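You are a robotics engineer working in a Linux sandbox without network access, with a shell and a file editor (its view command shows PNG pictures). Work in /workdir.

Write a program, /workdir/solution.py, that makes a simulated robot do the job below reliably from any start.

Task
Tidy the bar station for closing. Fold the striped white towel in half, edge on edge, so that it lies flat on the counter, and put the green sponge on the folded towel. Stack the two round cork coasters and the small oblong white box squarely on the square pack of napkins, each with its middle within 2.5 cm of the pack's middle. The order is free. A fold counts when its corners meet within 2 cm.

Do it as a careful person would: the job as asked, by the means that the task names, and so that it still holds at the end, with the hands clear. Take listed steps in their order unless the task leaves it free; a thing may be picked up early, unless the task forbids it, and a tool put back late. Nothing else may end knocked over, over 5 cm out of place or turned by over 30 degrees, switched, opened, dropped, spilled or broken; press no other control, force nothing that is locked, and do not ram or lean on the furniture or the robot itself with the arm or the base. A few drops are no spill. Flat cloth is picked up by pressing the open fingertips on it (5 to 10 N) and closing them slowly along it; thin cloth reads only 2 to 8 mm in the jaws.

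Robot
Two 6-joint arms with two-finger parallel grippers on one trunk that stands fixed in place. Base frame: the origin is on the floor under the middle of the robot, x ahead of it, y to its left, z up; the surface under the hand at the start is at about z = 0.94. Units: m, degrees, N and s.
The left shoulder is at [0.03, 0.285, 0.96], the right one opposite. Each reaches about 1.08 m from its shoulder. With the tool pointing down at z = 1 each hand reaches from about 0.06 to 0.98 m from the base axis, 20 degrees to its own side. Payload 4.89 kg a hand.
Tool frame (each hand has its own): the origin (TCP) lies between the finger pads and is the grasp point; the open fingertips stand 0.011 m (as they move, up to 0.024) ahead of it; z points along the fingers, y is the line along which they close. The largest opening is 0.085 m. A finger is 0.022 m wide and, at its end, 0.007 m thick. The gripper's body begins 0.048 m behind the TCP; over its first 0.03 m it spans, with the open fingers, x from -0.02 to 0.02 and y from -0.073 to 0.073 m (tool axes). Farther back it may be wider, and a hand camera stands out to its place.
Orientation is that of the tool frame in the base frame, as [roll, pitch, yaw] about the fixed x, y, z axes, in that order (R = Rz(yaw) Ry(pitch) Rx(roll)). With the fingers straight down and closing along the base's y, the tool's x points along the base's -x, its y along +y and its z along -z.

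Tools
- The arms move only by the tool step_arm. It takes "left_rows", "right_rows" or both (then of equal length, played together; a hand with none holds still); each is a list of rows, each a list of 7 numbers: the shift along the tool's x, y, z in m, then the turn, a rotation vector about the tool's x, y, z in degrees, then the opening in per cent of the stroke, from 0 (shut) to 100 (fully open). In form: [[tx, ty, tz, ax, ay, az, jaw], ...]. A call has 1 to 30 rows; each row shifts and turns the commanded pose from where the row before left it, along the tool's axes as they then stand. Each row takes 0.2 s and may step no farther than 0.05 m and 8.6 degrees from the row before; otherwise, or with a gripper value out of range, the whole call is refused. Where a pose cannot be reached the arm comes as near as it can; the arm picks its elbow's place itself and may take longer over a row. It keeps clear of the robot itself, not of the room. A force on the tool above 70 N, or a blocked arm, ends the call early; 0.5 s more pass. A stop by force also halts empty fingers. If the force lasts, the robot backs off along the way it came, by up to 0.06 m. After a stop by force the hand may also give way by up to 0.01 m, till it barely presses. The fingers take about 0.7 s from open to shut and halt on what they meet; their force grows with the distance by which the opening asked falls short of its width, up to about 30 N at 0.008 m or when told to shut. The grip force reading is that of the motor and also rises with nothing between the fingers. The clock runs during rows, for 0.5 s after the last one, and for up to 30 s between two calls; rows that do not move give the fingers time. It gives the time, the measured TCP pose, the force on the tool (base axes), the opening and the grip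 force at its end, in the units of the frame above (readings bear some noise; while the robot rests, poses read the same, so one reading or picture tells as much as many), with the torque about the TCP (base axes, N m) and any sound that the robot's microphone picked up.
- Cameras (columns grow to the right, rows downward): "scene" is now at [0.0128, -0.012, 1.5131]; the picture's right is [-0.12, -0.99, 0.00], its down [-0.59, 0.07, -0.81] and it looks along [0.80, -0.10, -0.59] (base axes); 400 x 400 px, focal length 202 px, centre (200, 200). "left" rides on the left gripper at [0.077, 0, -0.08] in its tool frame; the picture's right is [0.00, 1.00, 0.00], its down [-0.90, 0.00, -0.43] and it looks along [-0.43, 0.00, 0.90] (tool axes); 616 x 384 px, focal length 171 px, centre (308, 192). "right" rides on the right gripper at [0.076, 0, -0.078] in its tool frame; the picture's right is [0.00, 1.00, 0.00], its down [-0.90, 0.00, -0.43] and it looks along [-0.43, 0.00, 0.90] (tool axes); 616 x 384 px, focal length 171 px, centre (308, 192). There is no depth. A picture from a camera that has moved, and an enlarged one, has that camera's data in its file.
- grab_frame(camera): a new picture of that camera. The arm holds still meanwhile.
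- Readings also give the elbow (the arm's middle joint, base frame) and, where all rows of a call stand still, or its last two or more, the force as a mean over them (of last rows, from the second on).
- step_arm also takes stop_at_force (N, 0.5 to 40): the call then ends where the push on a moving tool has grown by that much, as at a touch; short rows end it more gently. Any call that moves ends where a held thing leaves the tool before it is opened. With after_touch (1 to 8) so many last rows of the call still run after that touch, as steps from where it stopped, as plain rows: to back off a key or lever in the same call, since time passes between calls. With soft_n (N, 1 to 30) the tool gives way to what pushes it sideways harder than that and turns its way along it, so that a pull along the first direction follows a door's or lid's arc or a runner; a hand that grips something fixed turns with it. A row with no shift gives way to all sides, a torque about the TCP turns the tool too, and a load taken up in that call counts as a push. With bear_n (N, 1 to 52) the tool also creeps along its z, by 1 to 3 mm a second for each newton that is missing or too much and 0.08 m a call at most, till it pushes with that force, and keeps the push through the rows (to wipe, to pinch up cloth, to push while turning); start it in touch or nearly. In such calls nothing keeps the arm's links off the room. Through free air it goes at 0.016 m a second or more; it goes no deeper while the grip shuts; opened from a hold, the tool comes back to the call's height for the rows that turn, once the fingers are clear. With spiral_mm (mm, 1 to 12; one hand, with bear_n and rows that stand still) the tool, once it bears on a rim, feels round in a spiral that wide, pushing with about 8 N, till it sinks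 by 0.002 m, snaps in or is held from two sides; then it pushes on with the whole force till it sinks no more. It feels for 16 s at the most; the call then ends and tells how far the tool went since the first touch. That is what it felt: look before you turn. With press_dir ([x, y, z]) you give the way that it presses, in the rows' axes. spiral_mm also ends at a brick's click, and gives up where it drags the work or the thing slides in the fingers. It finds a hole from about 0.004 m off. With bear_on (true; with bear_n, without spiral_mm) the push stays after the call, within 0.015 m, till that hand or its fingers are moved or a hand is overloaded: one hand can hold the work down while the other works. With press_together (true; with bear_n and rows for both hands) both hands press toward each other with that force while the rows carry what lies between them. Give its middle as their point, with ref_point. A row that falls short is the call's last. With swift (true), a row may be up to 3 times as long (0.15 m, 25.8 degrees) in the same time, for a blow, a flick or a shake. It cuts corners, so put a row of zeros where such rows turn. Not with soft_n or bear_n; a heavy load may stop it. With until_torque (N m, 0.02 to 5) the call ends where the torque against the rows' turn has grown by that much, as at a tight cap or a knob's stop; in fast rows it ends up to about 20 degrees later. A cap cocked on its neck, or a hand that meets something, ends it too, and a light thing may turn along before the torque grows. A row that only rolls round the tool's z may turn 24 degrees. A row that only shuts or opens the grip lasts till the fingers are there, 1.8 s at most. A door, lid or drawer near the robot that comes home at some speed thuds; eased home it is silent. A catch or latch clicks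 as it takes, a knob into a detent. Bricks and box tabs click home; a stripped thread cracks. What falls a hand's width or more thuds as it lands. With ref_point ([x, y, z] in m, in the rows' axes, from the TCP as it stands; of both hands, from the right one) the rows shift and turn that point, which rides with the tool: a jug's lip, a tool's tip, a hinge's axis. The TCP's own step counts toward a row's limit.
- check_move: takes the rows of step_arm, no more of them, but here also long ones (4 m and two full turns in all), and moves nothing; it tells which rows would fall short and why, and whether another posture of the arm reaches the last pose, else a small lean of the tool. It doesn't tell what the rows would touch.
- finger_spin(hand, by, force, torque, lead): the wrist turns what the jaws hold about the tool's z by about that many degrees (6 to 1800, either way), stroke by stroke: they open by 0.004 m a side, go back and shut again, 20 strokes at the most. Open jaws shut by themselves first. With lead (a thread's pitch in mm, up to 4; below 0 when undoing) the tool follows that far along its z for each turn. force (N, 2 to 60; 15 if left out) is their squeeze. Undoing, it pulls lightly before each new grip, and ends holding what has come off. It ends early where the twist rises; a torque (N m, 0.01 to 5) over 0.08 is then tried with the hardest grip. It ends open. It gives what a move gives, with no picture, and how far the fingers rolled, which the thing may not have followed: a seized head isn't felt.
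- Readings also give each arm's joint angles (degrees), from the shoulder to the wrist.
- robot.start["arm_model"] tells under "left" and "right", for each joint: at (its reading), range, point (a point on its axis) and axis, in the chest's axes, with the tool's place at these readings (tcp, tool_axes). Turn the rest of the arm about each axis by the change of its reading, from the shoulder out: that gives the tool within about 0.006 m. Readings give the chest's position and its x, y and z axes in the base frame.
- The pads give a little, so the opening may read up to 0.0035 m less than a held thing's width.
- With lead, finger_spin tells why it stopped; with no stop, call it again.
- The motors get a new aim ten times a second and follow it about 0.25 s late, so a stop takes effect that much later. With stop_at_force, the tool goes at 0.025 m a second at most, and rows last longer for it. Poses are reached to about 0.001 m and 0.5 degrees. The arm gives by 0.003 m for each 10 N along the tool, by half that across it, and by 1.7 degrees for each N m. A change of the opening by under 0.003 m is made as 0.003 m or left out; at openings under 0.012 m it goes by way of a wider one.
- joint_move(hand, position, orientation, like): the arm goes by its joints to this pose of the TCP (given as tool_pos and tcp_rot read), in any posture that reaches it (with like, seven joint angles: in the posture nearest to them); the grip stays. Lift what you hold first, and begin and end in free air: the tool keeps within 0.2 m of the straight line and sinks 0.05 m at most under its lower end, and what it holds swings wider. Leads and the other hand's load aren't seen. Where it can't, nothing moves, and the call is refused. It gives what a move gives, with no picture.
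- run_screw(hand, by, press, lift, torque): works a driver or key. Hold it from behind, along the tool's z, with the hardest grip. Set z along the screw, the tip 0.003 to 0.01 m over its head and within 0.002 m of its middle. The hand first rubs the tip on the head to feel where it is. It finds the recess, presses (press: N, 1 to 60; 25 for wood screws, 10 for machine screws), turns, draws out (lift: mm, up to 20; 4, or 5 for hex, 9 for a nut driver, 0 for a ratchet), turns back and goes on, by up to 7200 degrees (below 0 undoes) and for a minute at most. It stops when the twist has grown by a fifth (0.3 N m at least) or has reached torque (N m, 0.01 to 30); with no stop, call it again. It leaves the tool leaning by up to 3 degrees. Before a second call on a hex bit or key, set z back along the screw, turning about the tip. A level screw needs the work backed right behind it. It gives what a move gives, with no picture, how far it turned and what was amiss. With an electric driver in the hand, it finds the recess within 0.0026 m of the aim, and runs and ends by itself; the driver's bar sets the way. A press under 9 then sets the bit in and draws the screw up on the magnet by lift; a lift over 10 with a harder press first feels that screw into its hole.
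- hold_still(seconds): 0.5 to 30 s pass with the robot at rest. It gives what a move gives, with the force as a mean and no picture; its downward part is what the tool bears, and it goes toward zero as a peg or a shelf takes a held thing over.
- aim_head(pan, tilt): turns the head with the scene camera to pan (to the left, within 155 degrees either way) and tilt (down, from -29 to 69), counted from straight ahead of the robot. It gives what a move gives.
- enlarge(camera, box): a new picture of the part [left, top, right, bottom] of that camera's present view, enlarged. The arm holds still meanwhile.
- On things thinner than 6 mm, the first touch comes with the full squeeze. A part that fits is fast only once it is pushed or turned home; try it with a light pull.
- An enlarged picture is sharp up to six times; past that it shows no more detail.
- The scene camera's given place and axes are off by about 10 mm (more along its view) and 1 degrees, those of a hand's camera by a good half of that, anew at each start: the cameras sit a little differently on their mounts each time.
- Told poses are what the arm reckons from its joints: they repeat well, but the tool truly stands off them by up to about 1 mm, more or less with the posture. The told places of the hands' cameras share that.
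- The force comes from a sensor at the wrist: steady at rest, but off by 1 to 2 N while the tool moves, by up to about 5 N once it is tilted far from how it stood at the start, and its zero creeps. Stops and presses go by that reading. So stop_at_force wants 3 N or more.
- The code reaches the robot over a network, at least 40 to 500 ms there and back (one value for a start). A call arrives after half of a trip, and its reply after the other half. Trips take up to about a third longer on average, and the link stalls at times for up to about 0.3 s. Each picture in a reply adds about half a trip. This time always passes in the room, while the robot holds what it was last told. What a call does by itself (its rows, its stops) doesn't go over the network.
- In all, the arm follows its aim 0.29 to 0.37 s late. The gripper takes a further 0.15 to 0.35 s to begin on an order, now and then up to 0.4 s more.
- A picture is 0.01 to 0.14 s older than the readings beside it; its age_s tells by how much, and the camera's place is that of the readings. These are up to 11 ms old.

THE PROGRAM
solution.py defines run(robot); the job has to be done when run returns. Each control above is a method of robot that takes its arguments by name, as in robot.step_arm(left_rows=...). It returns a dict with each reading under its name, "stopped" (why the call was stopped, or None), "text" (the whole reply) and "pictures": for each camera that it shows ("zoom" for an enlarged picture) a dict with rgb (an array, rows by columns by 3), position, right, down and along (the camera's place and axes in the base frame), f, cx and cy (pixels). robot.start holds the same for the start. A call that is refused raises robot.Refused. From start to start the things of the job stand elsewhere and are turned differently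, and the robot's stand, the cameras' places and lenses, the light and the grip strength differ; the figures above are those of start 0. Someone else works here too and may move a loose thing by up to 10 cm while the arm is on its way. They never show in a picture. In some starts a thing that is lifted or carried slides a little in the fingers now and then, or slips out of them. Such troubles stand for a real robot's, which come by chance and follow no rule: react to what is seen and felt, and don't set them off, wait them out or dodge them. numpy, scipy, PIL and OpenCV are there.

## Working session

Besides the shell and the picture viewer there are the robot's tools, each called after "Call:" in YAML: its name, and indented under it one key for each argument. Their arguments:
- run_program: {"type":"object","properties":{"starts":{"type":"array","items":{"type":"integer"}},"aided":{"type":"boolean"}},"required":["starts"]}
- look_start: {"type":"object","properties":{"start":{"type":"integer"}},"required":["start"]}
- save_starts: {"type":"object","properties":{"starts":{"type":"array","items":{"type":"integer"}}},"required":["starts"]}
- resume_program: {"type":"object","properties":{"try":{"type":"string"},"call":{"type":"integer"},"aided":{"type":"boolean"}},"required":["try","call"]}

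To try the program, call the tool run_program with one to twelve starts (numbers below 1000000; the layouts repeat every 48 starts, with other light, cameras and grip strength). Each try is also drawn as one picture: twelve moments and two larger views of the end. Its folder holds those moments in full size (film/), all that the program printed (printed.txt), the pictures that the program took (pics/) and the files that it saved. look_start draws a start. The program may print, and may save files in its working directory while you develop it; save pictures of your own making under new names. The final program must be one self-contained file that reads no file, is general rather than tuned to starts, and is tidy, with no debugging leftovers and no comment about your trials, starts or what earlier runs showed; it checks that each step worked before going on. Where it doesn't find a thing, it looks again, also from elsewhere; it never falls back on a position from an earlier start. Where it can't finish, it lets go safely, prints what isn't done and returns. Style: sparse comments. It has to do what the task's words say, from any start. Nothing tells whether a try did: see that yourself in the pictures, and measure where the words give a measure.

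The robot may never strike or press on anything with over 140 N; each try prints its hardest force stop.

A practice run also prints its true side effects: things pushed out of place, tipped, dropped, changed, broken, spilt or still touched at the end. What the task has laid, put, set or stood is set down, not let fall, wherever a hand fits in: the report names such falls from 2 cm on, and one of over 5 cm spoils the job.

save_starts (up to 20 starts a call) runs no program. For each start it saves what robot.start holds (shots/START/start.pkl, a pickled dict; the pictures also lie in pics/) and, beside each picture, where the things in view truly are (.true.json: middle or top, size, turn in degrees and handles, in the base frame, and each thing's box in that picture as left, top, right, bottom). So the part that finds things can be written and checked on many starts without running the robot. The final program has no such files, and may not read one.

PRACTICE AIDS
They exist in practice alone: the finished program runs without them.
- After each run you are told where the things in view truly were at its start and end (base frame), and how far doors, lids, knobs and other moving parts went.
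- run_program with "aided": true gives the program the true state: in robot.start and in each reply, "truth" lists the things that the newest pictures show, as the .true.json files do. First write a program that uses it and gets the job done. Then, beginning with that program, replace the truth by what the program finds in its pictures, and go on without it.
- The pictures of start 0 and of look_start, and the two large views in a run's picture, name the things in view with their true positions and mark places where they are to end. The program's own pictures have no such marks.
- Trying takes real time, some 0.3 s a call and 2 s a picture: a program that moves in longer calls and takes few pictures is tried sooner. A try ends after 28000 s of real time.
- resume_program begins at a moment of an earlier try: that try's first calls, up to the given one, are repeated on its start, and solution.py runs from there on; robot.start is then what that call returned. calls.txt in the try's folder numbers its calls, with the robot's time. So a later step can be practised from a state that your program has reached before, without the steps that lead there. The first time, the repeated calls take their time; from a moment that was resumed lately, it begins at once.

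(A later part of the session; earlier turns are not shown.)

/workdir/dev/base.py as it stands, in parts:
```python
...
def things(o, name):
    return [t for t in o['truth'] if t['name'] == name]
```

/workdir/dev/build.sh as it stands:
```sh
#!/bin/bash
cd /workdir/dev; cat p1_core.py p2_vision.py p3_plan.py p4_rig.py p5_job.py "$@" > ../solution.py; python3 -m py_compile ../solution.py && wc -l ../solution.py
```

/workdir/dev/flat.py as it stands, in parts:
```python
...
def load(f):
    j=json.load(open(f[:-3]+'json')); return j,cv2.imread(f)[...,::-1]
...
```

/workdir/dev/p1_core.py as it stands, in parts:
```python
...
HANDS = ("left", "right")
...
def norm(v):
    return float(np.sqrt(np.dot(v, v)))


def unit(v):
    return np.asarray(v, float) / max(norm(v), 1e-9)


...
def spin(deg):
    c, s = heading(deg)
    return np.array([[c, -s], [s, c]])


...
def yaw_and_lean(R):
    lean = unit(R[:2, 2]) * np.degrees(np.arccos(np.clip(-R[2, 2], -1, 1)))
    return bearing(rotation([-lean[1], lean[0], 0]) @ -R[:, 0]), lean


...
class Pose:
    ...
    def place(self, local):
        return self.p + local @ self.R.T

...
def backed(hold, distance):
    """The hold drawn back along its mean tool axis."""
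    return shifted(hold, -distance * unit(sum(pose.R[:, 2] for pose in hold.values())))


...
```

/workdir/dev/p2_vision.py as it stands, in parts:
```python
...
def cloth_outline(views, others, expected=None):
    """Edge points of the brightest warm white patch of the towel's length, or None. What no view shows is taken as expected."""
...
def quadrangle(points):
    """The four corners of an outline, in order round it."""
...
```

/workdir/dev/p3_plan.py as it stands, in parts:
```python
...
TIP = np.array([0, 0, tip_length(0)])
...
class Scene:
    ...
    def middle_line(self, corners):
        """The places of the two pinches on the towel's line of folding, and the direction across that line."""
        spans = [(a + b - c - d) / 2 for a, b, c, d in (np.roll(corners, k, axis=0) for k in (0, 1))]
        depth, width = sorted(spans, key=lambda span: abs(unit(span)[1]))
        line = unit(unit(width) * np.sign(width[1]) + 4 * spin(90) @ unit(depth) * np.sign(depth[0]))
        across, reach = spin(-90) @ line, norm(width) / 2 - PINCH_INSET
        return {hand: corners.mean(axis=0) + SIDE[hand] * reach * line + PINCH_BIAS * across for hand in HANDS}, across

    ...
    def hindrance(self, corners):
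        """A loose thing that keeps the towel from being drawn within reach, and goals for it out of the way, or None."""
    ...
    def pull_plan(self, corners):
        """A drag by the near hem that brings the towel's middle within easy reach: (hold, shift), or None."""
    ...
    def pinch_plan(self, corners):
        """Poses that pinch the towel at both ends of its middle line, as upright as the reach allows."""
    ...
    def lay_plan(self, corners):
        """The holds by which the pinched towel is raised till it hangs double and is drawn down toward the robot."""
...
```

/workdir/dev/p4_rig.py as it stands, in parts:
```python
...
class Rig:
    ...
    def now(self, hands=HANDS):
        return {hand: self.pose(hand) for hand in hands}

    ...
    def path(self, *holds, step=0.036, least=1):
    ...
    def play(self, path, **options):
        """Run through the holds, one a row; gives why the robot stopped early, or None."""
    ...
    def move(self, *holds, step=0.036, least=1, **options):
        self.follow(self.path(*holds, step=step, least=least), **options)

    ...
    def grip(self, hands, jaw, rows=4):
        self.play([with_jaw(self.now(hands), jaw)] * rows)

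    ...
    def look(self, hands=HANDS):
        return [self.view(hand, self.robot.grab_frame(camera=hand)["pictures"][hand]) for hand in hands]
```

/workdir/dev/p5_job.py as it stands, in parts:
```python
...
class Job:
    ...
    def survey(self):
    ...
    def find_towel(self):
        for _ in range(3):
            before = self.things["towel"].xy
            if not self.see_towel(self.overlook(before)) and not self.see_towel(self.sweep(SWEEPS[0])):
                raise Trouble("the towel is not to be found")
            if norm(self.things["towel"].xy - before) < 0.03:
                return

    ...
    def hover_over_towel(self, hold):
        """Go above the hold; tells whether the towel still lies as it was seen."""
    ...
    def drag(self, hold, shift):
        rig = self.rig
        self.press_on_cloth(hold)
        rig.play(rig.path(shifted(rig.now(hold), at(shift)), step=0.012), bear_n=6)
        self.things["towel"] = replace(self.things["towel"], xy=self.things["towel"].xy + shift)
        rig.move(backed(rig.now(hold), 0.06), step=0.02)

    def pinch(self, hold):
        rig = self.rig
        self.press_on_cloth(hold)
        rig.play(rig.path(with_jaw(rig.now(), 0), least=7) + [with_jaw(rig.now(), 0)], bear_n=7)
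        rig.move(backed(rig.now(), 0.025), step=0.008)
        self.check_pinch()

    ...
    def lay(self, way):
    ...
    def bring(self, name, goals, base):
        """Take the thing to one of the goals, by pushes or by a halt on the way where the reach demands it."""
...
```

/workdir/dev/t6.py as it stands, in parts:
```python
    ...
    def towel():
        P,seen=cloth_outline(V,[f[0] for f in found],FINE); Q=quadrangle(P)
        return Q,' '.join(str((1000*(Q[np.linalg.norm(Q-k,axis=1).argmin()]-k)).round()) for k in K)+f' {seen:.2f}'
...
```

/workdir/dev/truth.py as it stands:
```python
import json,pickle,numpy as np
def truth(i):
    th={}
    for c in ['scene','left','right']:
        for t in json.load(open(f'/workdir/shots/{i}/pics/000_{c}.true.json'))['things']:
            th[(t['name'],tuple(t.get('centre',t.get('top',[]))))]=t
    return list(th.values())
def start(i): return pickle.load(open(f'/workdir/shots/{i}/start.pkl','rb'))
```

```bash
cd /workdir/dev; cat > x11.py <<'E'

# ======== experiment
import pickle
LAY = ((0, 0.175), (0.005, 0.145), (0.08, 0.105), (0.13, 0.06), (0.165, 0.012))
def run(robot):
    job = Job(robot); rig = job.rig; out = []
    job.survey()
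    def truth():
        t = [t for t in rig.state['truth'] if t['name'] == 'bar towel']
        return (np.array(t[0]['own_corners']), t[0]['top_z']) if t else None
    def dump(): pickle.dump(out, open('samples.pkl', 'wb'))
    n = 0
    for _ in range(12):
        if hindrance := job.scene.hindrance(job.corners): job.bring(*hindrance, ())
        pull = job.scene.pull_plan(job.corners)
        if not job.hover_over_towel(pull[0] if pull else job.scene.pinch_plan(job.corners)): continue
        if pull:
            job.drag(*pull); job.find_towel(); continue
        way = job.scene.lay_plan(job.corners); rec = dict(n=n, seen0=job.corners, true0=truth(), across=job.scene.middle_line(job.corners)[1]); out.append(rec)
        hold = job.scene.pinch_plan(job.corners)
        job.pinch(hold)
        views = rig.look(); towel = job.things['towel']
        others = [thing for thing in job.things.values() if thing.kind not in ("towel", "sponge")]
        outline = cloth_outline(views, others, replace(towel, size=tuple(np.subtract(towel.size, (0.06, 0.06, 0)))))
        rec.update(outline=outline, true1=truth(), tips=[p.place(TIP) for p in rig.now().values()], lean=[yaw_and_lean(p.R) for p in hold.values()], towel=towel.__dict__,
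                   views=[dict(rgb=v.rgb.astype('u1'), told=v.told, focal=v.focal, centre=v.centre, clear=v.clear, error=v.camera.error, tint=v.camera.tint) for v in views]); dump()
        n += 1
        if n == 4:
            job.lay(way); job.find_towel(); rig.grip(HANDS, 100, 1); rec['true2'] = truth(); dump(); return
        rig.move(backed(rig.now(), -0.021), step=0.008); rig.play([rig.now()] * 3, bear_n=6)
        rig.play(rig.path({h: replace(p, jaw=hold[h].jaw + 14) for h, p in rig.now().items()}, least=7), bear_n=6)
        rig.move(backed(rig.now(), 0.05), step=0.02)
E
./build.sh x11.py
```

```text
1505 ../solution.py
```

Call:
run_program:
  starts: [49,51,106,53,0,23,25,10]
  aided: true

```text
start 49: the program ran to its end; ended at 210 s after 88 calls; force stops 0; side effects: none; picture: runs/038_start49/film.png
truly, at the start (base frame, m): bar towel middle [0.594, 0.232, 0.941], its own corners [[0.739, 0.074, 0.941], [0.742, 0.375, 0.941], [0.458, 0.383, 0.941], [0.456, 0.082, 0.943]], 100% lying open; coaster middle [0.489, -0.07, 0.943], turned 16.0 degrees; napkin pack middle [0.867, -0.147, 0.96], turned 131.0 degrees; coaster middle [0.568, -0.216, 0.943], turned -56.0 degrees; cocktail pick box middle [0.833, 0.128, 0.955], turned 90.0 degrees; sponge middle [0.952, 0.298, 0.956]; rinser plate middle [0.745, -0.288, 0.963], slid to -0.0 (shut 0.0, open 0.006)
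truly, at the end (base frame, m): bar towel middle [0.55, 0.237, 0.942], its own corners [[0.611, 0.078, 0.943], [0.625, 0.38, 0.943], [0.632, 0.38, 0.941], [0.602, 0.081, 0.941]], 51% lying open; coaster middle [0.489, -0.07, 0.943], turned 16.0 degrees; napkin pack middle [0.867, -0.147, 0.96], turned 131.0 degrees; coaster middle [0.568, -0.216, 0.943], turned -56.0 degrees; cocktail pick box middle [0.833, 0.128, 0.955], turned 90.0 degrees; sponge middle [0.952, 0.298, 0.956]
truly, parts that move: rinser plate slides from 0 (shut) to 6 (open) mm: -0 at the start, -0 to -0 on the way, -0 at the end

start 51: the program ran to its end; ended at 178 s after 94 calls; force stops 0; side effects: none; picture: runs/038_start51/film.png
truly, at the start (base frame, m): bar towel middle [0.544, 0.131, 0.941], its own corners [[0.69, -0.027, 0.941], [0.692, 0.275, 0.941], [0.408, 0.283, 0.941], [0.406, -0.018, 0.943]], 100% lying open; mixing counter top [0.76, -0.7, 0.94], turned 90.0 degrees; coaster middle [0.594, -0.196, 0.943], turned -92.0 degrees; napkin pack middle [0.731, -0.099, 0.96], turned 138.0 degrees; coaster middle [0.542, -0.389, 0.943], turned 117.0 degrees; cocktail pick box middle [1.012, -0.031, 0.955], turned 90.0 degrees; sponge middle [0.78, 0.108, 0.956]; rinser plate middle [0.695, -0.388, 0.963], slid to -0.0 (shut 0.0, open 0.006); ice block middle [0.64, -0.608, 1.01], turned 85.0 degrees
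truly, at the end (base frame, m): bar towel middle [0.501, 0.138, 0.942], its own corners [[0.54, -0.026, 0.943], [0.588, 0.272, 0.943], [0.599, 0.272, 0.941], [0.544, -0.024, 0.941]], 55% lying open; coaster middle [0.594, -0.196, 0.943], turned -92.0 degrees; napkin pack middle [0.731, -0.099, 0.96], turned 138.0 degrees; coaster middle [0.542, -0.389, 0.943], turned 117.0 degrees; cocktail pick box middle [1.012, -0.031, 0.955], turned 90.0 degrees; sponge middle [0.78, 0.108, 0.956]
truly, parts that move: rinser plate slides from 0 (shut) to 6 (open) mm: -0 at the start, -0 to -0 on the way, -0 at the end

start 106: the program crashed; ended at 207 s after 107 calls; force stops 0; side effects: bar towel is still touched; picture: runs/038_start106/film.png
truly, at the start (base frame, m): bar towel middle [0.956, -0.131, 0.941], its own corners [[0.81, 0.026, 0.941], [0.808, -0.275, 0.941], [1.092, -0.283, 0.941], [1.094, 0.018, 0.943]], 100% lying open; mixing counter top [0.74, 0.7, 0.94], turned -90.0 degrees; coaster middle [0.843, 0.165, 0.943], turned -18.0 degrees; napkin pack middle [0.688, -0.043, 0.96], turned 73.0 degrees; coaster middle [1.015, 0.386, 0.943], turned -85.0 degrees; cocktail pick box middle [0.422, 0.024, 0.955], turned -90.0 degrees; sponge middle [0.672, -0.265, 0.956]
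truly, at the end (base frame, m): bar towel middle [0.944, -0.069, 1.006], its own corners [[0.901, 0.035, 0.941], [0.966, -0.147, 0.998], [0.976, -0.152, 0.999], [0.946, 0.038, 0.941]], 18% lying open; coaster middle [0.66, 0.15, 0.943], turned -18.0 degrees; napkin pack middle [0.688, -0.043, 0.96], turned 73.0 degrees; coaster middle [1.015, 0.386, 0.943], turned -85.0 degrees; cocktail pick box middle [0.422, 0.024, 0.955], turned -90.0 degrees; sponge middle [0.672, -0.265, 0.956]; rinser plate middle [0.805, 0.388, 0.963], slid to -0.0 (shut 0.0, open 0.006)
truly, parts that move: rinser plate slides from 0 (shut) to 6 (open) mm: -0 at the start, -0 to -0 on the way, -0 at the end
Traceback (most recent call last):
  File "solution.py", line 1502, in run
    job.lay(way); job.find_towel(); rig.grip(HANDS, 100, 1); rec['true2'] = truth(); dump(); return
    ~~~~~~~^^^^^
  File "solution.py", line 1203, in lay
    self.draw(way[0])
    ~~~~~~~~~^^^^^^^^
  File "solution.py", line 1195, in draw
    self.check_pinch()
    ~~~~~~~~~~~~~~~~^^
  File "solution.py", line 1186, in check_pinch
    raise Trouble("the towel is not in the fingers")
<run_path>.Trouble: the towel is not in the fingers

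start 53: the program ran to its end; ended at 215 s after 94 calls; force stops 0; side effects: none; picture: runs/038_start53/film.png
truly, at the start (base frame, m): bar towel middle [0.544, 0.231, 0.941], its own corners [[0.69, 0.073, 0.941], [0.692, 0.375, 0.941], [0.408, 0.383, 0.941], [0.406, 0.082, 0.943]], 100% lying open; coaster middle [0.442, -0.037, 0.943], turned 159.0 degrees; napkin pack middle [0.738, -0.127, 0.96], turned -166.0 degrees; coaster middle [0.542, -0.199, 0.943], turned 67.0 degrees; cocktail pick box middle [1.021, -0.06, 0.955], turned 90.0 degrees; sponge middle [0.99, 0.157, 0.956]; rinser plate middle [0.695, -0.288, 0.963], slid to -0.0 (shut 0.0, open 0.006); ice block middle [0.64, -0.508, 1.01], turned 85.0 degrees; small shaker tin middle [0.775, -0.525, 1.183], turned 90.0 degrees; shaker tin middle [0.775, -0.525, 1.05], turned 90.0 degrees; cutting board middle [0.579, -0.584, 0.96], turned 92.0 degrees
truly, at the end (base frame, m): bar towel middle [0.508, 0.237, 0.942], its own corners [[0.561, 0.074, 0.943], [0.593, 0.374, 0.943], [0.592, 0.377, 0.941], [0.553, 0.078, 0.941]], 51% lying open; coaster middle [0.442, -0.037, 0.943], turned 159.0 degrees; napkin pack middle [0.738, -0.127, 0.96], turned -166.0 degrees; coaster middle [0.542, -0.199, 0.943], turned 67.0 degrees; cocktail pick box middle [1.021, -0.06, 0.955], turned 90.0 degrees; sponge middle [0.99, 0.157, 0.956]
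truly, parts that move: rinser plate slides from 0 (shut) to 6 (open) mm: -0 at the start, -0 to -0 on the way, -0 at the end

start 0: the program ran to its end; ended at 214 s after 100 calls; force stops 0; side effects: none; picture: runs/038_start0/film.png
truly, at the start (base frame, m): bar towel middle [0.956, -0.131, 0.941], its own corners [[0.81, 0.026, 0.941], [0.808, -0.275, 0.941], [1.092, -0.283, 0.941], [1.094, 0.018, 0.943]], 100% lying open; mixing counter top [0.74, 0.7, 0.94], turned -90.0 degrees; coaster middle [1.065, 0.153, 0.943], turned 76.0 degrees; napkin pack middle [0.558, 0.174, 0.96], turned -180.0 degrees; coaster middle [1.055, 0.328, 0.943], turned -45.0 degrees; cocktail pick box middle [0.57, 0.008, 0.955], turned -90.0 degrees; sponge middle [0.449, -0.214, 0.956]
truly, at the end (base frame, m): bar towel middle [0.776, -0.07, 0.942], its own corners [[0.853, 0.083, 0.941], [0.838, -0.219, 0.941], [0.839, -0.223, 0.943], [0.851, 0.078, 0.945]], 53% lying open; coaster middle [1.065, 0.153, 0.943], turned 76.0 degrees; napkin pack middle [0.558, 0.174, 0.96], turned -180.0 degrees; coaster middle [1.055, 0.328, 0.943], turned -45.0 degrees; cocktail pick box middle [0.57, 0.008, 0.955], turned -90.0 degrees; sponge middle [0.449, -0.214, 0.956]; rinser plate middle [0.805, 0.388, 0.963], slid to -0.0 (shut 0.0, open 0.006)
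truly, parts that move: rinser plate slides from 0 (shut) to 6 (open) mm: -0 at the start, -0 to -0 on the way, -0 at the end

start 23: the program ran to its end; ended at 193 s after 97 calls; force stops 0; side effects: none; picture: runs/038_start23/film.png
truly, at the start (base frame, m): bar towel middle [0.716, -0.017, 0.941], its own corners [[0.931, -0.026, 0.941], [0.719, 0.189, 0.941], [0.513, -0.006, 0.941], [0.724, -0.221, 0.943]], 100% lying open; coaster middle [0.833, -0.252, 0.943], turned 111.0 degrees; napkin pack middle [0.919, -0.116, 0.96], turned -30.0 degrees; coaster middle [1.033, -0.383, 0.943], turned -3.0 degrees; cocktail pick box middle [0.985, 0.199, 0.955], turned 135.0 degrees
truly, at the end (base frame, m): bar towel middle [0.679, -0.044, 0.942], its own corners [[0.83, -0.124, 0.943], [0.643, 0.112, 0.943], [0.634, 0.115, 0.941], [0.827, -0.117, 0.941]], 51% lying open; coaster middle [0.833, -0.252, 0.943], turned 111.0 degrees; napkin pack middle [0.919, -0.116, 0.96], turned -30.0 degrees; coaster middle [1.033, -0.383, 0.943], turned -3.0 degrees; cocktail pick box middle [0.985, 0.199, 0.955], turned 135.0 degrees; sponge middle [1.03, 0.385, 0.956]
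truly, parts that move: rinser plate slides from 0 (shut) to 6 (open) mm: -0 at the start, -0 to -0 on the way, -0 at the end

start 25: the program ran to its end; ended at 235 s after 116 calls; force stops 0; side effects: none; picture: runs/038_start25/film.png
truly, at the start (base frame, m): bar towel middle [0.956, -0.131, 0.941], its own corners [[0.81, 0.026, 0.941], [0.808, -0.275, 0.941], [1.092, -0.283, 0.941], [1.094, 0.018, 0.943]], 100% lying open; mixing counter top [0.74, 0.7, 0.94], turned -90.0 degrees; coaster middle [1.063, 0.113, 0.943], turned 19.0 degrees; napkin pack middle [0.822, 0.092, 0.96], turned 64.0 degrees; coaster middle [0.969, 0.262, 0.943], turned 136.0 degrees; cocktail pick box middle [0.421, 0.054, 0.955], turned -90.0 degrees; sponge middle [0.693, 0.049, 0.956]; rinser plate middle [0.805, 0.388, 0.963], slid to -0.0 (shut 0.0, open 0.006)
truly, at the end (base frame, m): bar towel middle [0.714, -0.113, 0.942], its own corners [[0.797, 0.035, 0.941], [0.764, -0.265, 0.941], [0.766, -0.271, 0.943], [0.801, 0.029, 0.943]], 52% lying open; coaster middle [1.063, 0.113, 0.943], turned 19.0 degrees; napkin pack middle [0.822, 0.092, 0.96], turned 64.0 degrees; coaster middle [0.969, 0.262, 0.943], turned 136.0 degrees; cocktail pick box middle [0.421, 0.054, 0.955], turned -90.0 degrees; sponge middle [0.69, 0.121, 0.956]; rinser plate middle [0.805, 0.388, 0.963], slid to -0.0 (shut 0.0, open 0.006)
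truly, parts that move: rinser plate slides from 0 (shut) to 6 (open) mm: -0 at the start, -0 to -0 on the way, -0 at the end

start 10: the program ran to its end; ended at 232 s after 117 calls; force stops 0; side effects: none; picture: runs/038_start10/film.png
truly, at the start (base frame, m): bar towel middle [0.956, -0.131, 0.941], its own corners [[0.81, 0.026, 0.941], [0.808, -0.275, 0.941], [1.092, -0.283, 0.941], [1.094, 0.018, 0.943]], 100% lying open; mixing counter top [0.74, 0.7, 0.94], turned -90.0 degrees; coaster middle [0.843, 0.165, 0.943], turned -18.0 degrees; napkin pack middle [0.688, -0.043, 0.96], turned 73.0 degrees; coaster middle [1.015, 0.386, 0.943], turned -85.0 degrees; cocktail pick box middle [0.422, 0.024, 0.955], turned -90.0 degrees; sponge middle [0.672, -0.265, 0.956]; rinser plate middle [0.805, 0.388, 0.963], slid to -0.0 (shut 0.0, open 0.006)
truly, at the end (base frame, m): bar towel middle [0.855, 0.017, 0.942], its own corners [[0.941, 0.164, 0.941], [0.903, -0.136, 0.941], [0.909, -0.141, 0.943], [0.94, 0.159, 0.945]], 53% lying open; coaster middle [0.66, 0.149, 0.943], turned -17.0 degrees; napkin pack middle [0.675, -0.041, 0.96], turned 72.0 degrees; coaster middle [1.015, 0.386, 0.943], turned -85.0 degrees; cocktail pick box middle [0.422, 0.024, 0.955], turned -90.0 degrees; sponge middle [0.672, -0.265, 0.956]; rinser plate middle [0.805, 0.388, 0.963], slid to -0.0 (shut 0.0, open 0.006)
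truly, parts that move: rinser plate slides from 0 (shut) to 6 (open) mm: -0 at the start, -0 to -0 on the way, -0 at the end
```

```bash
cd /workdir/dev; cat > ana11.py <<'E'
from lib import *
import sys
def sides(K, tips):
    a,b=[t[:2] for t in tips]; line=unit(a-b); across=spin(-90)@line
    loc=np.column_stack([(K[:,:2]-(a+b)/2)@line,(K[:,:2]-a)@across]); out=[]
    for s in (1,-1):
        q=loc[loc[:,0]*s>0]
        if len(q)!=2: out+= [np.nan]*2; continue
        q=q[np.argsort(q[:,1])]; out+=[q[1,1]+q[0,1], q[1,0]-q[0,0]]
    return np.array(out)*1000
for d in sorted(glob.glob(f'/workdir/runs/{sys.argv[1]}_*')):
    print(d[-10:])
    for r in pickle.load(open(d+'/samples.pkl','rb')):
        if 'tips' not in r: continue
        K0=r['true0'][0]; dep=sorted(np.linalg.norm(K0-np.roll(K0,1,0),axis=1))
        m=sides(quadrangle(r['outline']),r['tips']) if r['outline'] is not None else np.full(4,np.nan); t=sides(r['true1'][0],r['tips'])
        fin=''
        if r.get('true2'):
            K=r['true2'][0]; line=spin(90)@r['across']; c=K0[:,:2].mean(0); o=[]
            for s in (1,-1):
                i=[k for k in range(4) if (K0[k,:2]-c)@line*s>0]; near,far=sorted(i,key=lambda k:K0[k,:2]@r['across']); dd=(K[far]-K[near])[:2]; o+=[dd@r['across'],dd@line]
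            fin=np.round(np.array(o)*1000)
        print(' ',r['n'],'sides',np.round(np.array(dep[:2])*1000),'top',r['true0'][1],'lean',[round(norm(l[1])) for l in r['lean']],'meas',np.round(m),'true',np.round(t),'final',fin)
E
python3 ana11.py 038
```

```text
038_start0
  0 sides [284. 284.] top 0.943 lean [0, 0] meas [ -8.   2.  90. -79.] true [-13.   1.   4.   2.] final 
  1 sides [263. 283.] top 0.958 lean [0, 0] meas [ -6.  -3.  86. -88.] true [-12.  -3.  -6.  -2.] final 
  2 sides [281. 281.] top 0.948 lean [0, 0] meas [nan nan nan nan] true [-13.   2.   3.   2.] final 
  3 sides [266. 282.] top 0.956 lean [0, 0] meas [nan nan nan nan] true [-5. -4. -6. -5.] final [-2. -5.  1. -4.]
38_start10
  0 sides [284. 284.] top 0.943 lean [10, 5] meas [-4. -1.  2. -1.] true [-8. -1.  2. -1.] final 
  1 sides [263. 283.] top 0.954 lean [10, 10] meas [-2. -8.  0. -6.] true [-4. -7.  2. -6.] final 
  2 sides [274. 281.] top 0.951 lean [15, 5] meas [-9. -2.  1. -2.] true [-12.  -2.   2.  -2.] final 
  3 sides [274. 280.] top 0.952 lean [15, 5] meas [-9. -2.  2. -2.] true [-14.  -1.   2.  -1.] final [-0. -5.  7. -4.]
8_start106
  0 sides [284. 284.] top 0.943 lean [10, 5] meas [-15.   1.  53. -65.] true [-19.   3.   3.   4.] final 
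  1 sides [269. 283.] top 0.952 lean [10, 5] meas [ -3.  -6.  57. -65.] true [-8. -5.  1. -4.] final 
  2 sides [274. 282.] top 0.948 lean [10, 5] meas [-11.  -1.  66. -63.] true [-17.  -1.   0.  -0.] final 
  3 sides [273. 281.] top 0.95 lean [5, 0] meas [-15.   3.  75. -55.] true [-20.   4.   4.   4.] final 
38_start23
  0 sides [284. 284.] top 0.943 lean [0, 0] meas [-3. -2.  5.  2.] true [-4. -1.  7. -1.] final 
  1 sides [276. 280.] top 0.947 lean [0, 0] meas [ 0. -1.  5.  6.] true [-3. -0.  6. -2.] final 
  2 sides [268. 280.] top 0.949 lean [0, 0] meas [ 3. -5. -0.  3.] true [-7. -4.  2.  0.] final 
  3 sides [263. 266.] top 0.951 lean [0, 0] meas [ 19. -21.  -5.  -2.] true [-3. -6. -2.  0.] final [ 5. -8. -2. -7.]
38_start25
  0 sides [284. 284.] top 0.943 lean [0, 0] meas [-10.  -2.  -8.  -6.] true [-15.  -3.  -7.  -2.] final 
  1 sides [263. 282.] top 0.954 lean [0, 0] meas [ 1. -1.  1. -2.] true [-4. -1.  1. -2.] final 
  2 sides [276. 282.] top 0.948 lean [0, 0] meas [-3.  1.  3. -3.] true [-8. -2.  3. -1.] final 
  3 sides [263. 283.] top 0.954 lean [0, 0] meas [ 1. -4. -2. -8.] true [-4. -5. -1. -4.] final [ 5. -5.  3. -6.]
38_start49
  0 sides [283. 284.] top 0.943 lean [0, 0] meas [-4. -1.  8. -5.] true [-2. -2.  7. -2.] final 
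  1 sides [259. 283.] top 0.951 lean [0, 0] meas [-15.  -1.   4.  -4.] true [-14.  -0.   5.  -1.] final 
  2 sides [269. 273.] top 0.948 lean [0, 0] meas [ -6. -17.   5.  -2.] true [-13.  -0.   5.  -1.] final 
  3 sides [274. 275.] top 0.947 lean [0, 0] meas [-7. -8.  9. -2.] true [-12.   0.   6.  -0.] final [-7. -1.  9. -2.]
38_start51
  0 sides [284. 284.] top 0.943 lean [0, 0] meas [nan nan nan nan] true [ -1. -12. -12. -13.] final 
  1 sides [278. 280.] top 0.947 lean [0, 0] meas [-15. -11.   2.   2.] true [-15.   3.   2.   3.] final 
  2 sides [271. 280.] top 0.95 lean [0, 0] meas [nan nan nan nan] true [-11.  -3.  -7.  -4.] final 
  3 sides [278. 281.] top 0.947 lean [0, 0] meas [nan nan nan nan] true [-12.  -2.  -4.  -2.] final [-11.  -2.  -4.  -3.]
38_start53
  0 sides [284. 284.] top 0.943 lean [0, 0] meas [-8. -2.  7. -2.] true [-6.  1.  8.  0.] final 
  1 sides [261. 282.] top 0.951 lean [0, 0] meas [-20.   2.   5.   0.] true [-18.   3.   5.   3.] final 
  2 sides [260. 273.] top 0.955 lean [0, 0] meas [nan nan nan nan] true [-5. -7. -4. -7.] final 
  3 sides [271. 275.] top 0.951 lean [0, 0] meas [nan nan nan nan] true [-12.  -0.   6.   0.] final [ 1. -3.  9. -3.]
```

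```bash
cd /workdir/dev; cat foldstat.py; ls ../runs | sed 's/_.*//' | uniq -c | tail -22; python3 foldstat.py 2>&1 | tail -90
```

```text
import glob,re,ast,sys,numpy as np
np.set_printoptions(precision=1,suppress=True,linewidth=200,sign=' ')
rows=[]
for d in sorted(sum((glob.glob(f'/workdir/runs/{r}_start*') for r in sys.argv[1:]),[])):
    try: L=open(d+'/log.txt').read().split('\n')
    except OSError: continue
    if sum(l.startswith('pinch') for l in L)!=1 or not any(l=='lay' for l in L): continue
    ip=L.index('pinch'); il=L.index('lay')
    def parse(l):
        m=re.match(r'  -> corners (\[\[.*?\]\]) \S+ (\[\[.*?\]\])',l)
        return (np.array(ast.literal_eval(m[1].replace('.,','.0,').replace('.]','.0]'))),np.array(ast.literal_eval(m[2]))[:,:2]) if m else None
    b=[parse(l) for l in L[:ip] if parse(l)]; a=[parse(l) for l in L[il:] if parse(l)]
    if not b or not a: continue
    seen,T=b[-1]; E=a[-1][1]
    seen=np.array([seen[np.linalg.norm(seen-t,axis=1).argmin()] for t in T])
    ac=(T[0]+T[1]-T[2]-T[3]); ac/=np.linalg.norm(ac); s=1 if ac[0]>0 else -1; ac*=s
    if abs(ac[0])<0.8: continue
    pos=re.findall(r'[lr]\[([^\]]*)\]',[l for l in L[ip:il] if 'bear_n' in l][0]); P=np.array([[float(x) for x in p.split(',')] for p in pos])[:,:2]
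    r=[]
    for i,j in sorted([(0,3),(1,2)],key=lambda p:-T[p[0]][1]):
        far,near=(i,j) if s>0 else (j,i)
        r+=[((seen[far]-T[far])@ac)*1e3,((seen[near]-T[near])@ac)*1e3,((E[far]-E[near])@ac)*1e3,np.linalg.norm(E[far]-E[near])*1e3, (T[far]-T[near])@ac*1e3-284]
    drag=sum(l=='drag' for l in L)
    rows.append([drag>0]+r); print(d.split('/')[-1].ljust(13),drag,np.array(r[:5]),np.array(r[5:]))
R=np.array(rows,float)
for g in (0,1):
    X=R[R[:,0]==g][:,1:]; print('drag',g,len(X),'mean',X.mean(0),'sd',X.std(0))
    for o in (0,5): print('  resid after vision error', (X[:,o+2]+X[:,o]+X[:,o+1]).mean().round(1),(X[:,o+2]+X[:,o]+X[:,o+1]).std().round(1))
      8 017
      4 018
      4 019
      4 020
      8 021
     12 022
     12 023
     12 024
      4 025
     12 026
      2 027
     12 028
     12 029
     12 030
     12 031
      2 032
      6 033
     12 034
      6 035
      8 036
      8 037
      8 038
Traceback (most recent call last):
  File "/workdir/dev/foldstat.py", line 27, in <module>
    X=R[R[:,0]==g][:,1:]; print('drag',g,len(X),'mean',X.mean(0),'sd',X.std(0))
        ~^^^^^
IndexError: too many indices for array: array is 1-dimensional, but 2 were indexed
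```

```bash
cd /workdir/dev; python3 foldstat.py 022 023 024 025 026 027 028 029 030 032 033 2>&1 | cut -c1-140
```

```text
026_start0    1 [  2.    3.1 -12.   12.   -0.9] [-1.   3.   0.   1.   0.1]
026_start14   0 [-2.   2.1  3.1  5.   0.1] [-4.1 -2.1  6.1  7.8  0.1]
026_start15   0 [-2.   0.   4.1  5.7  0.1] [-2.  -2.1  5.1  7.1  0.1]
026_start16   0 [-2.   3.   1.2  8.1  0.1] [-3.1  1.9 -6.8 10.6  0.1]
026_start24   1 [  1.1   3.1 -31.9  40.5   0.1] [-5.   2.  14.6 18.6 -0.8]
026_start25   1 [  1.1   4.1   7.4  13.9   0.2] [-1.   2.   1.4 12.  -0.9]
026_start30   0 [-2.1 -0.   1.4 12.   0.1] [ -2.1  -2.  -10.6  17.    0.1]
026_start33   0 [-2.   2.1  1.2  8.1  0.1] [-0.   1.9 -2.8  8.5  0.1]
026_start41   0 [ 0.   0.   4.1  5.   0.1] [-2.  -0.1  7.1  7.6  0.1]
026_start43   0 [-2.   2.   3.1  4.2  0.1] [-4.1 -0.1  7.1  8.1  0.1]
027_start1    0 [-2.   2.  12.2 15.   0.1] [-1.  -0.1  5.2  9.4 -0.9]
027_start24   1 [ 1.1  8.3 -3.9  5.7 -0.8] [-4.   4.   1.1  3.2  0.1]
028_start10   1 [ 1.1  3.1  5.2  7.8  0.2] [ 1.   0.   5.2  7.8  0.2]
028_start17   0 [-0.1  6.  -3.   3.2  0.1] [-2.9 -0.1  8.1  8.2 -0.9]
028_start18   0 [-2.   2.  -9.9 10.8  0.1] [-2.1  1.9 -7.9  8.9  0.1]
028_start19   0 [-4.   0.   1.1  3.2  0.1] [ 1.   1.9  7.1  8.1 -0.9]
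028_start20   0 [-0.   2.   7.2  9.9  0.1] [-2.  -2.  -1.8  7.3  0.1]
028_start21   0 [-2.   2.   6.2  8.5  0.1] [-0.  -0.1  4.2  7.2  0.1]
028_start22   0 [-2.   0.   0.1  3.   0.1] [-0.  -0.1  5.1  5.8  0.1]
028_start26   0 [-0.   2.   3.1  5.8  0.1] [-0.  -0.1  6.1  7.8  0.1]
028_start27   0 [-3.9  0.1  1.1  3.2  0.1] [-2.  -0.1  6.1  7.2  0.1]
028_start28   0 [-0.   0.  -1.8  8.2  0.1] [-0.   2.  -8.8 12.   0.1]
028_start29   0 [ 0.1  3.   3.   3.2  0.1] [-3.  -1.1 10.1 10.2  0.1]
028_start44   1 [ 2.   3.1 -0.9  4.1 -0.9] [-3.  -1.   3.1  4.2  0.2]
030_start2    0 [-2.   0.   3.1  5.   0.1] [ 3.1  0.   5.1  7.1 -0.9]
030_start3    0 [-1.   0.   7.1  8.6  0.1] [ 0.  -0.1  7.1  8.6  0.1]
030_start31   0 [ -0.    2.  -10.   10.    0.1] [-2.  -0.1 -1.   1.4  0.1]
030_start32   0 [-4.   2.   8.1  8.9  0.1] [-4.  -0.1  8.1  9.4  0.1]
030_start35   0 [  0.    2.   10.2  12.8   0.1] [ 0.  -0.1  5.2  9.4  0.1]
030_start38   0 [-2.   0.   1.1  4.1  0.1] [-0.   0.   4.1  6.4  0.1]
030_start4    0 [ 0.   2.1 -3.9  4.5  0.1] [-2.  -0.1  3.1  3.6  0.1]
030_start5    0 [-0.   2.  -5.1  7.1  0.1] [-2.   0.  10.9 11.7  0.1]
030_start6    0 [-4.   2.   1.1  3.2  0.1] [-4.1 -0.1  7.1  7.6  0.1]
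032_start48   1 [ 2.   2.1 -1.9  2.8  0.1] [ 1.   2.   6.   6.1 -0.9]
032_start82   1 [ 2.   1.1 -9.   9.1 -0.8] [-1.   0.   6.   6.1 -0.8]
033_start48   1 [  2.    2.  -13.1  13.2   0.1] [ 2.   2.   3.9  4.5  0.1]
033_start65   0 [-0.   2.   0.1  3.   0.1] [-4.  -0.1  6.1  7.2  0.1]
033_start67   0 [-2.   2.  -2.9  3.6  0.1] [-0.  -0.1  6.1  6.3  0.1]
033_start73   1 [  3.    3.1 -11.1  11.4   0.1] [ 1.1  1.   5.9  6.7  0.1]
033_start82   1 [  2.    1.1 -14.1  14.6  -0.8] [-2.   2.   5.8  7.2  0.2]
033_start92   1 [-0.   0.1 -2.6 10.4  0.3] [ 0.1  0.  -7.6 12.8  0.2]
drag 0 29 mean [-1.5  1.5  1.6  6.6  0.1 -1.5 -0.   3.5  8.2 -0. ] sd [ 1.3  1.3  5.   3.3  0.   1.8  1.1  5.6  2.7  0.4]
  resid after vision error 1.7 5.1
  resid after vision error 1.9 5.7
drag 1 12 mean [ 1.6  2.9 -7.3 12.1 -0.2 -1.   1.4  3.8  7.5 -0.2] sd [  0.8   2.   10.    9.3   0.5   2.1   1.4   5.    4.6   0.5]
  resid after vision error -2.9 10.3
  resid after vision error 4.2 5.0
```

```bash
cd /workdir; tail -12 runs/038_start106/calls.txt; tail -30 runs/038_start106/trace.txt | cut -c1-330; python3 - <<'E'
import cv2,pickle,numpy as np
R=pickle.load(open('/workdir/runs/038_start106/samples.pkl','rb'))
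ims=[np.hstack([v['rgb'][100:384,100:516] for v in r['views']]) for r in R]
cv2.imwrite('/workdir/m1.png',np.vstack(ims)[...,::-1])
E
```

```text
96 183.1 s step_arm
97 183.2 s grab_frame
98 183.5 s grab_frame
99 186.4 s step_arm
100 188.6 s step_arm
101 190.7 s step_arm
102 192.1 s step_arm
103 201.7 s step_arm
104 203.6 s step_arm
105 203.7 s grab_frame
106 204.0 s grab_frame
107 207.4 s step_armtail: cannot open 'runs/038_start106/trace.txt' for reading: No such file or directory
```

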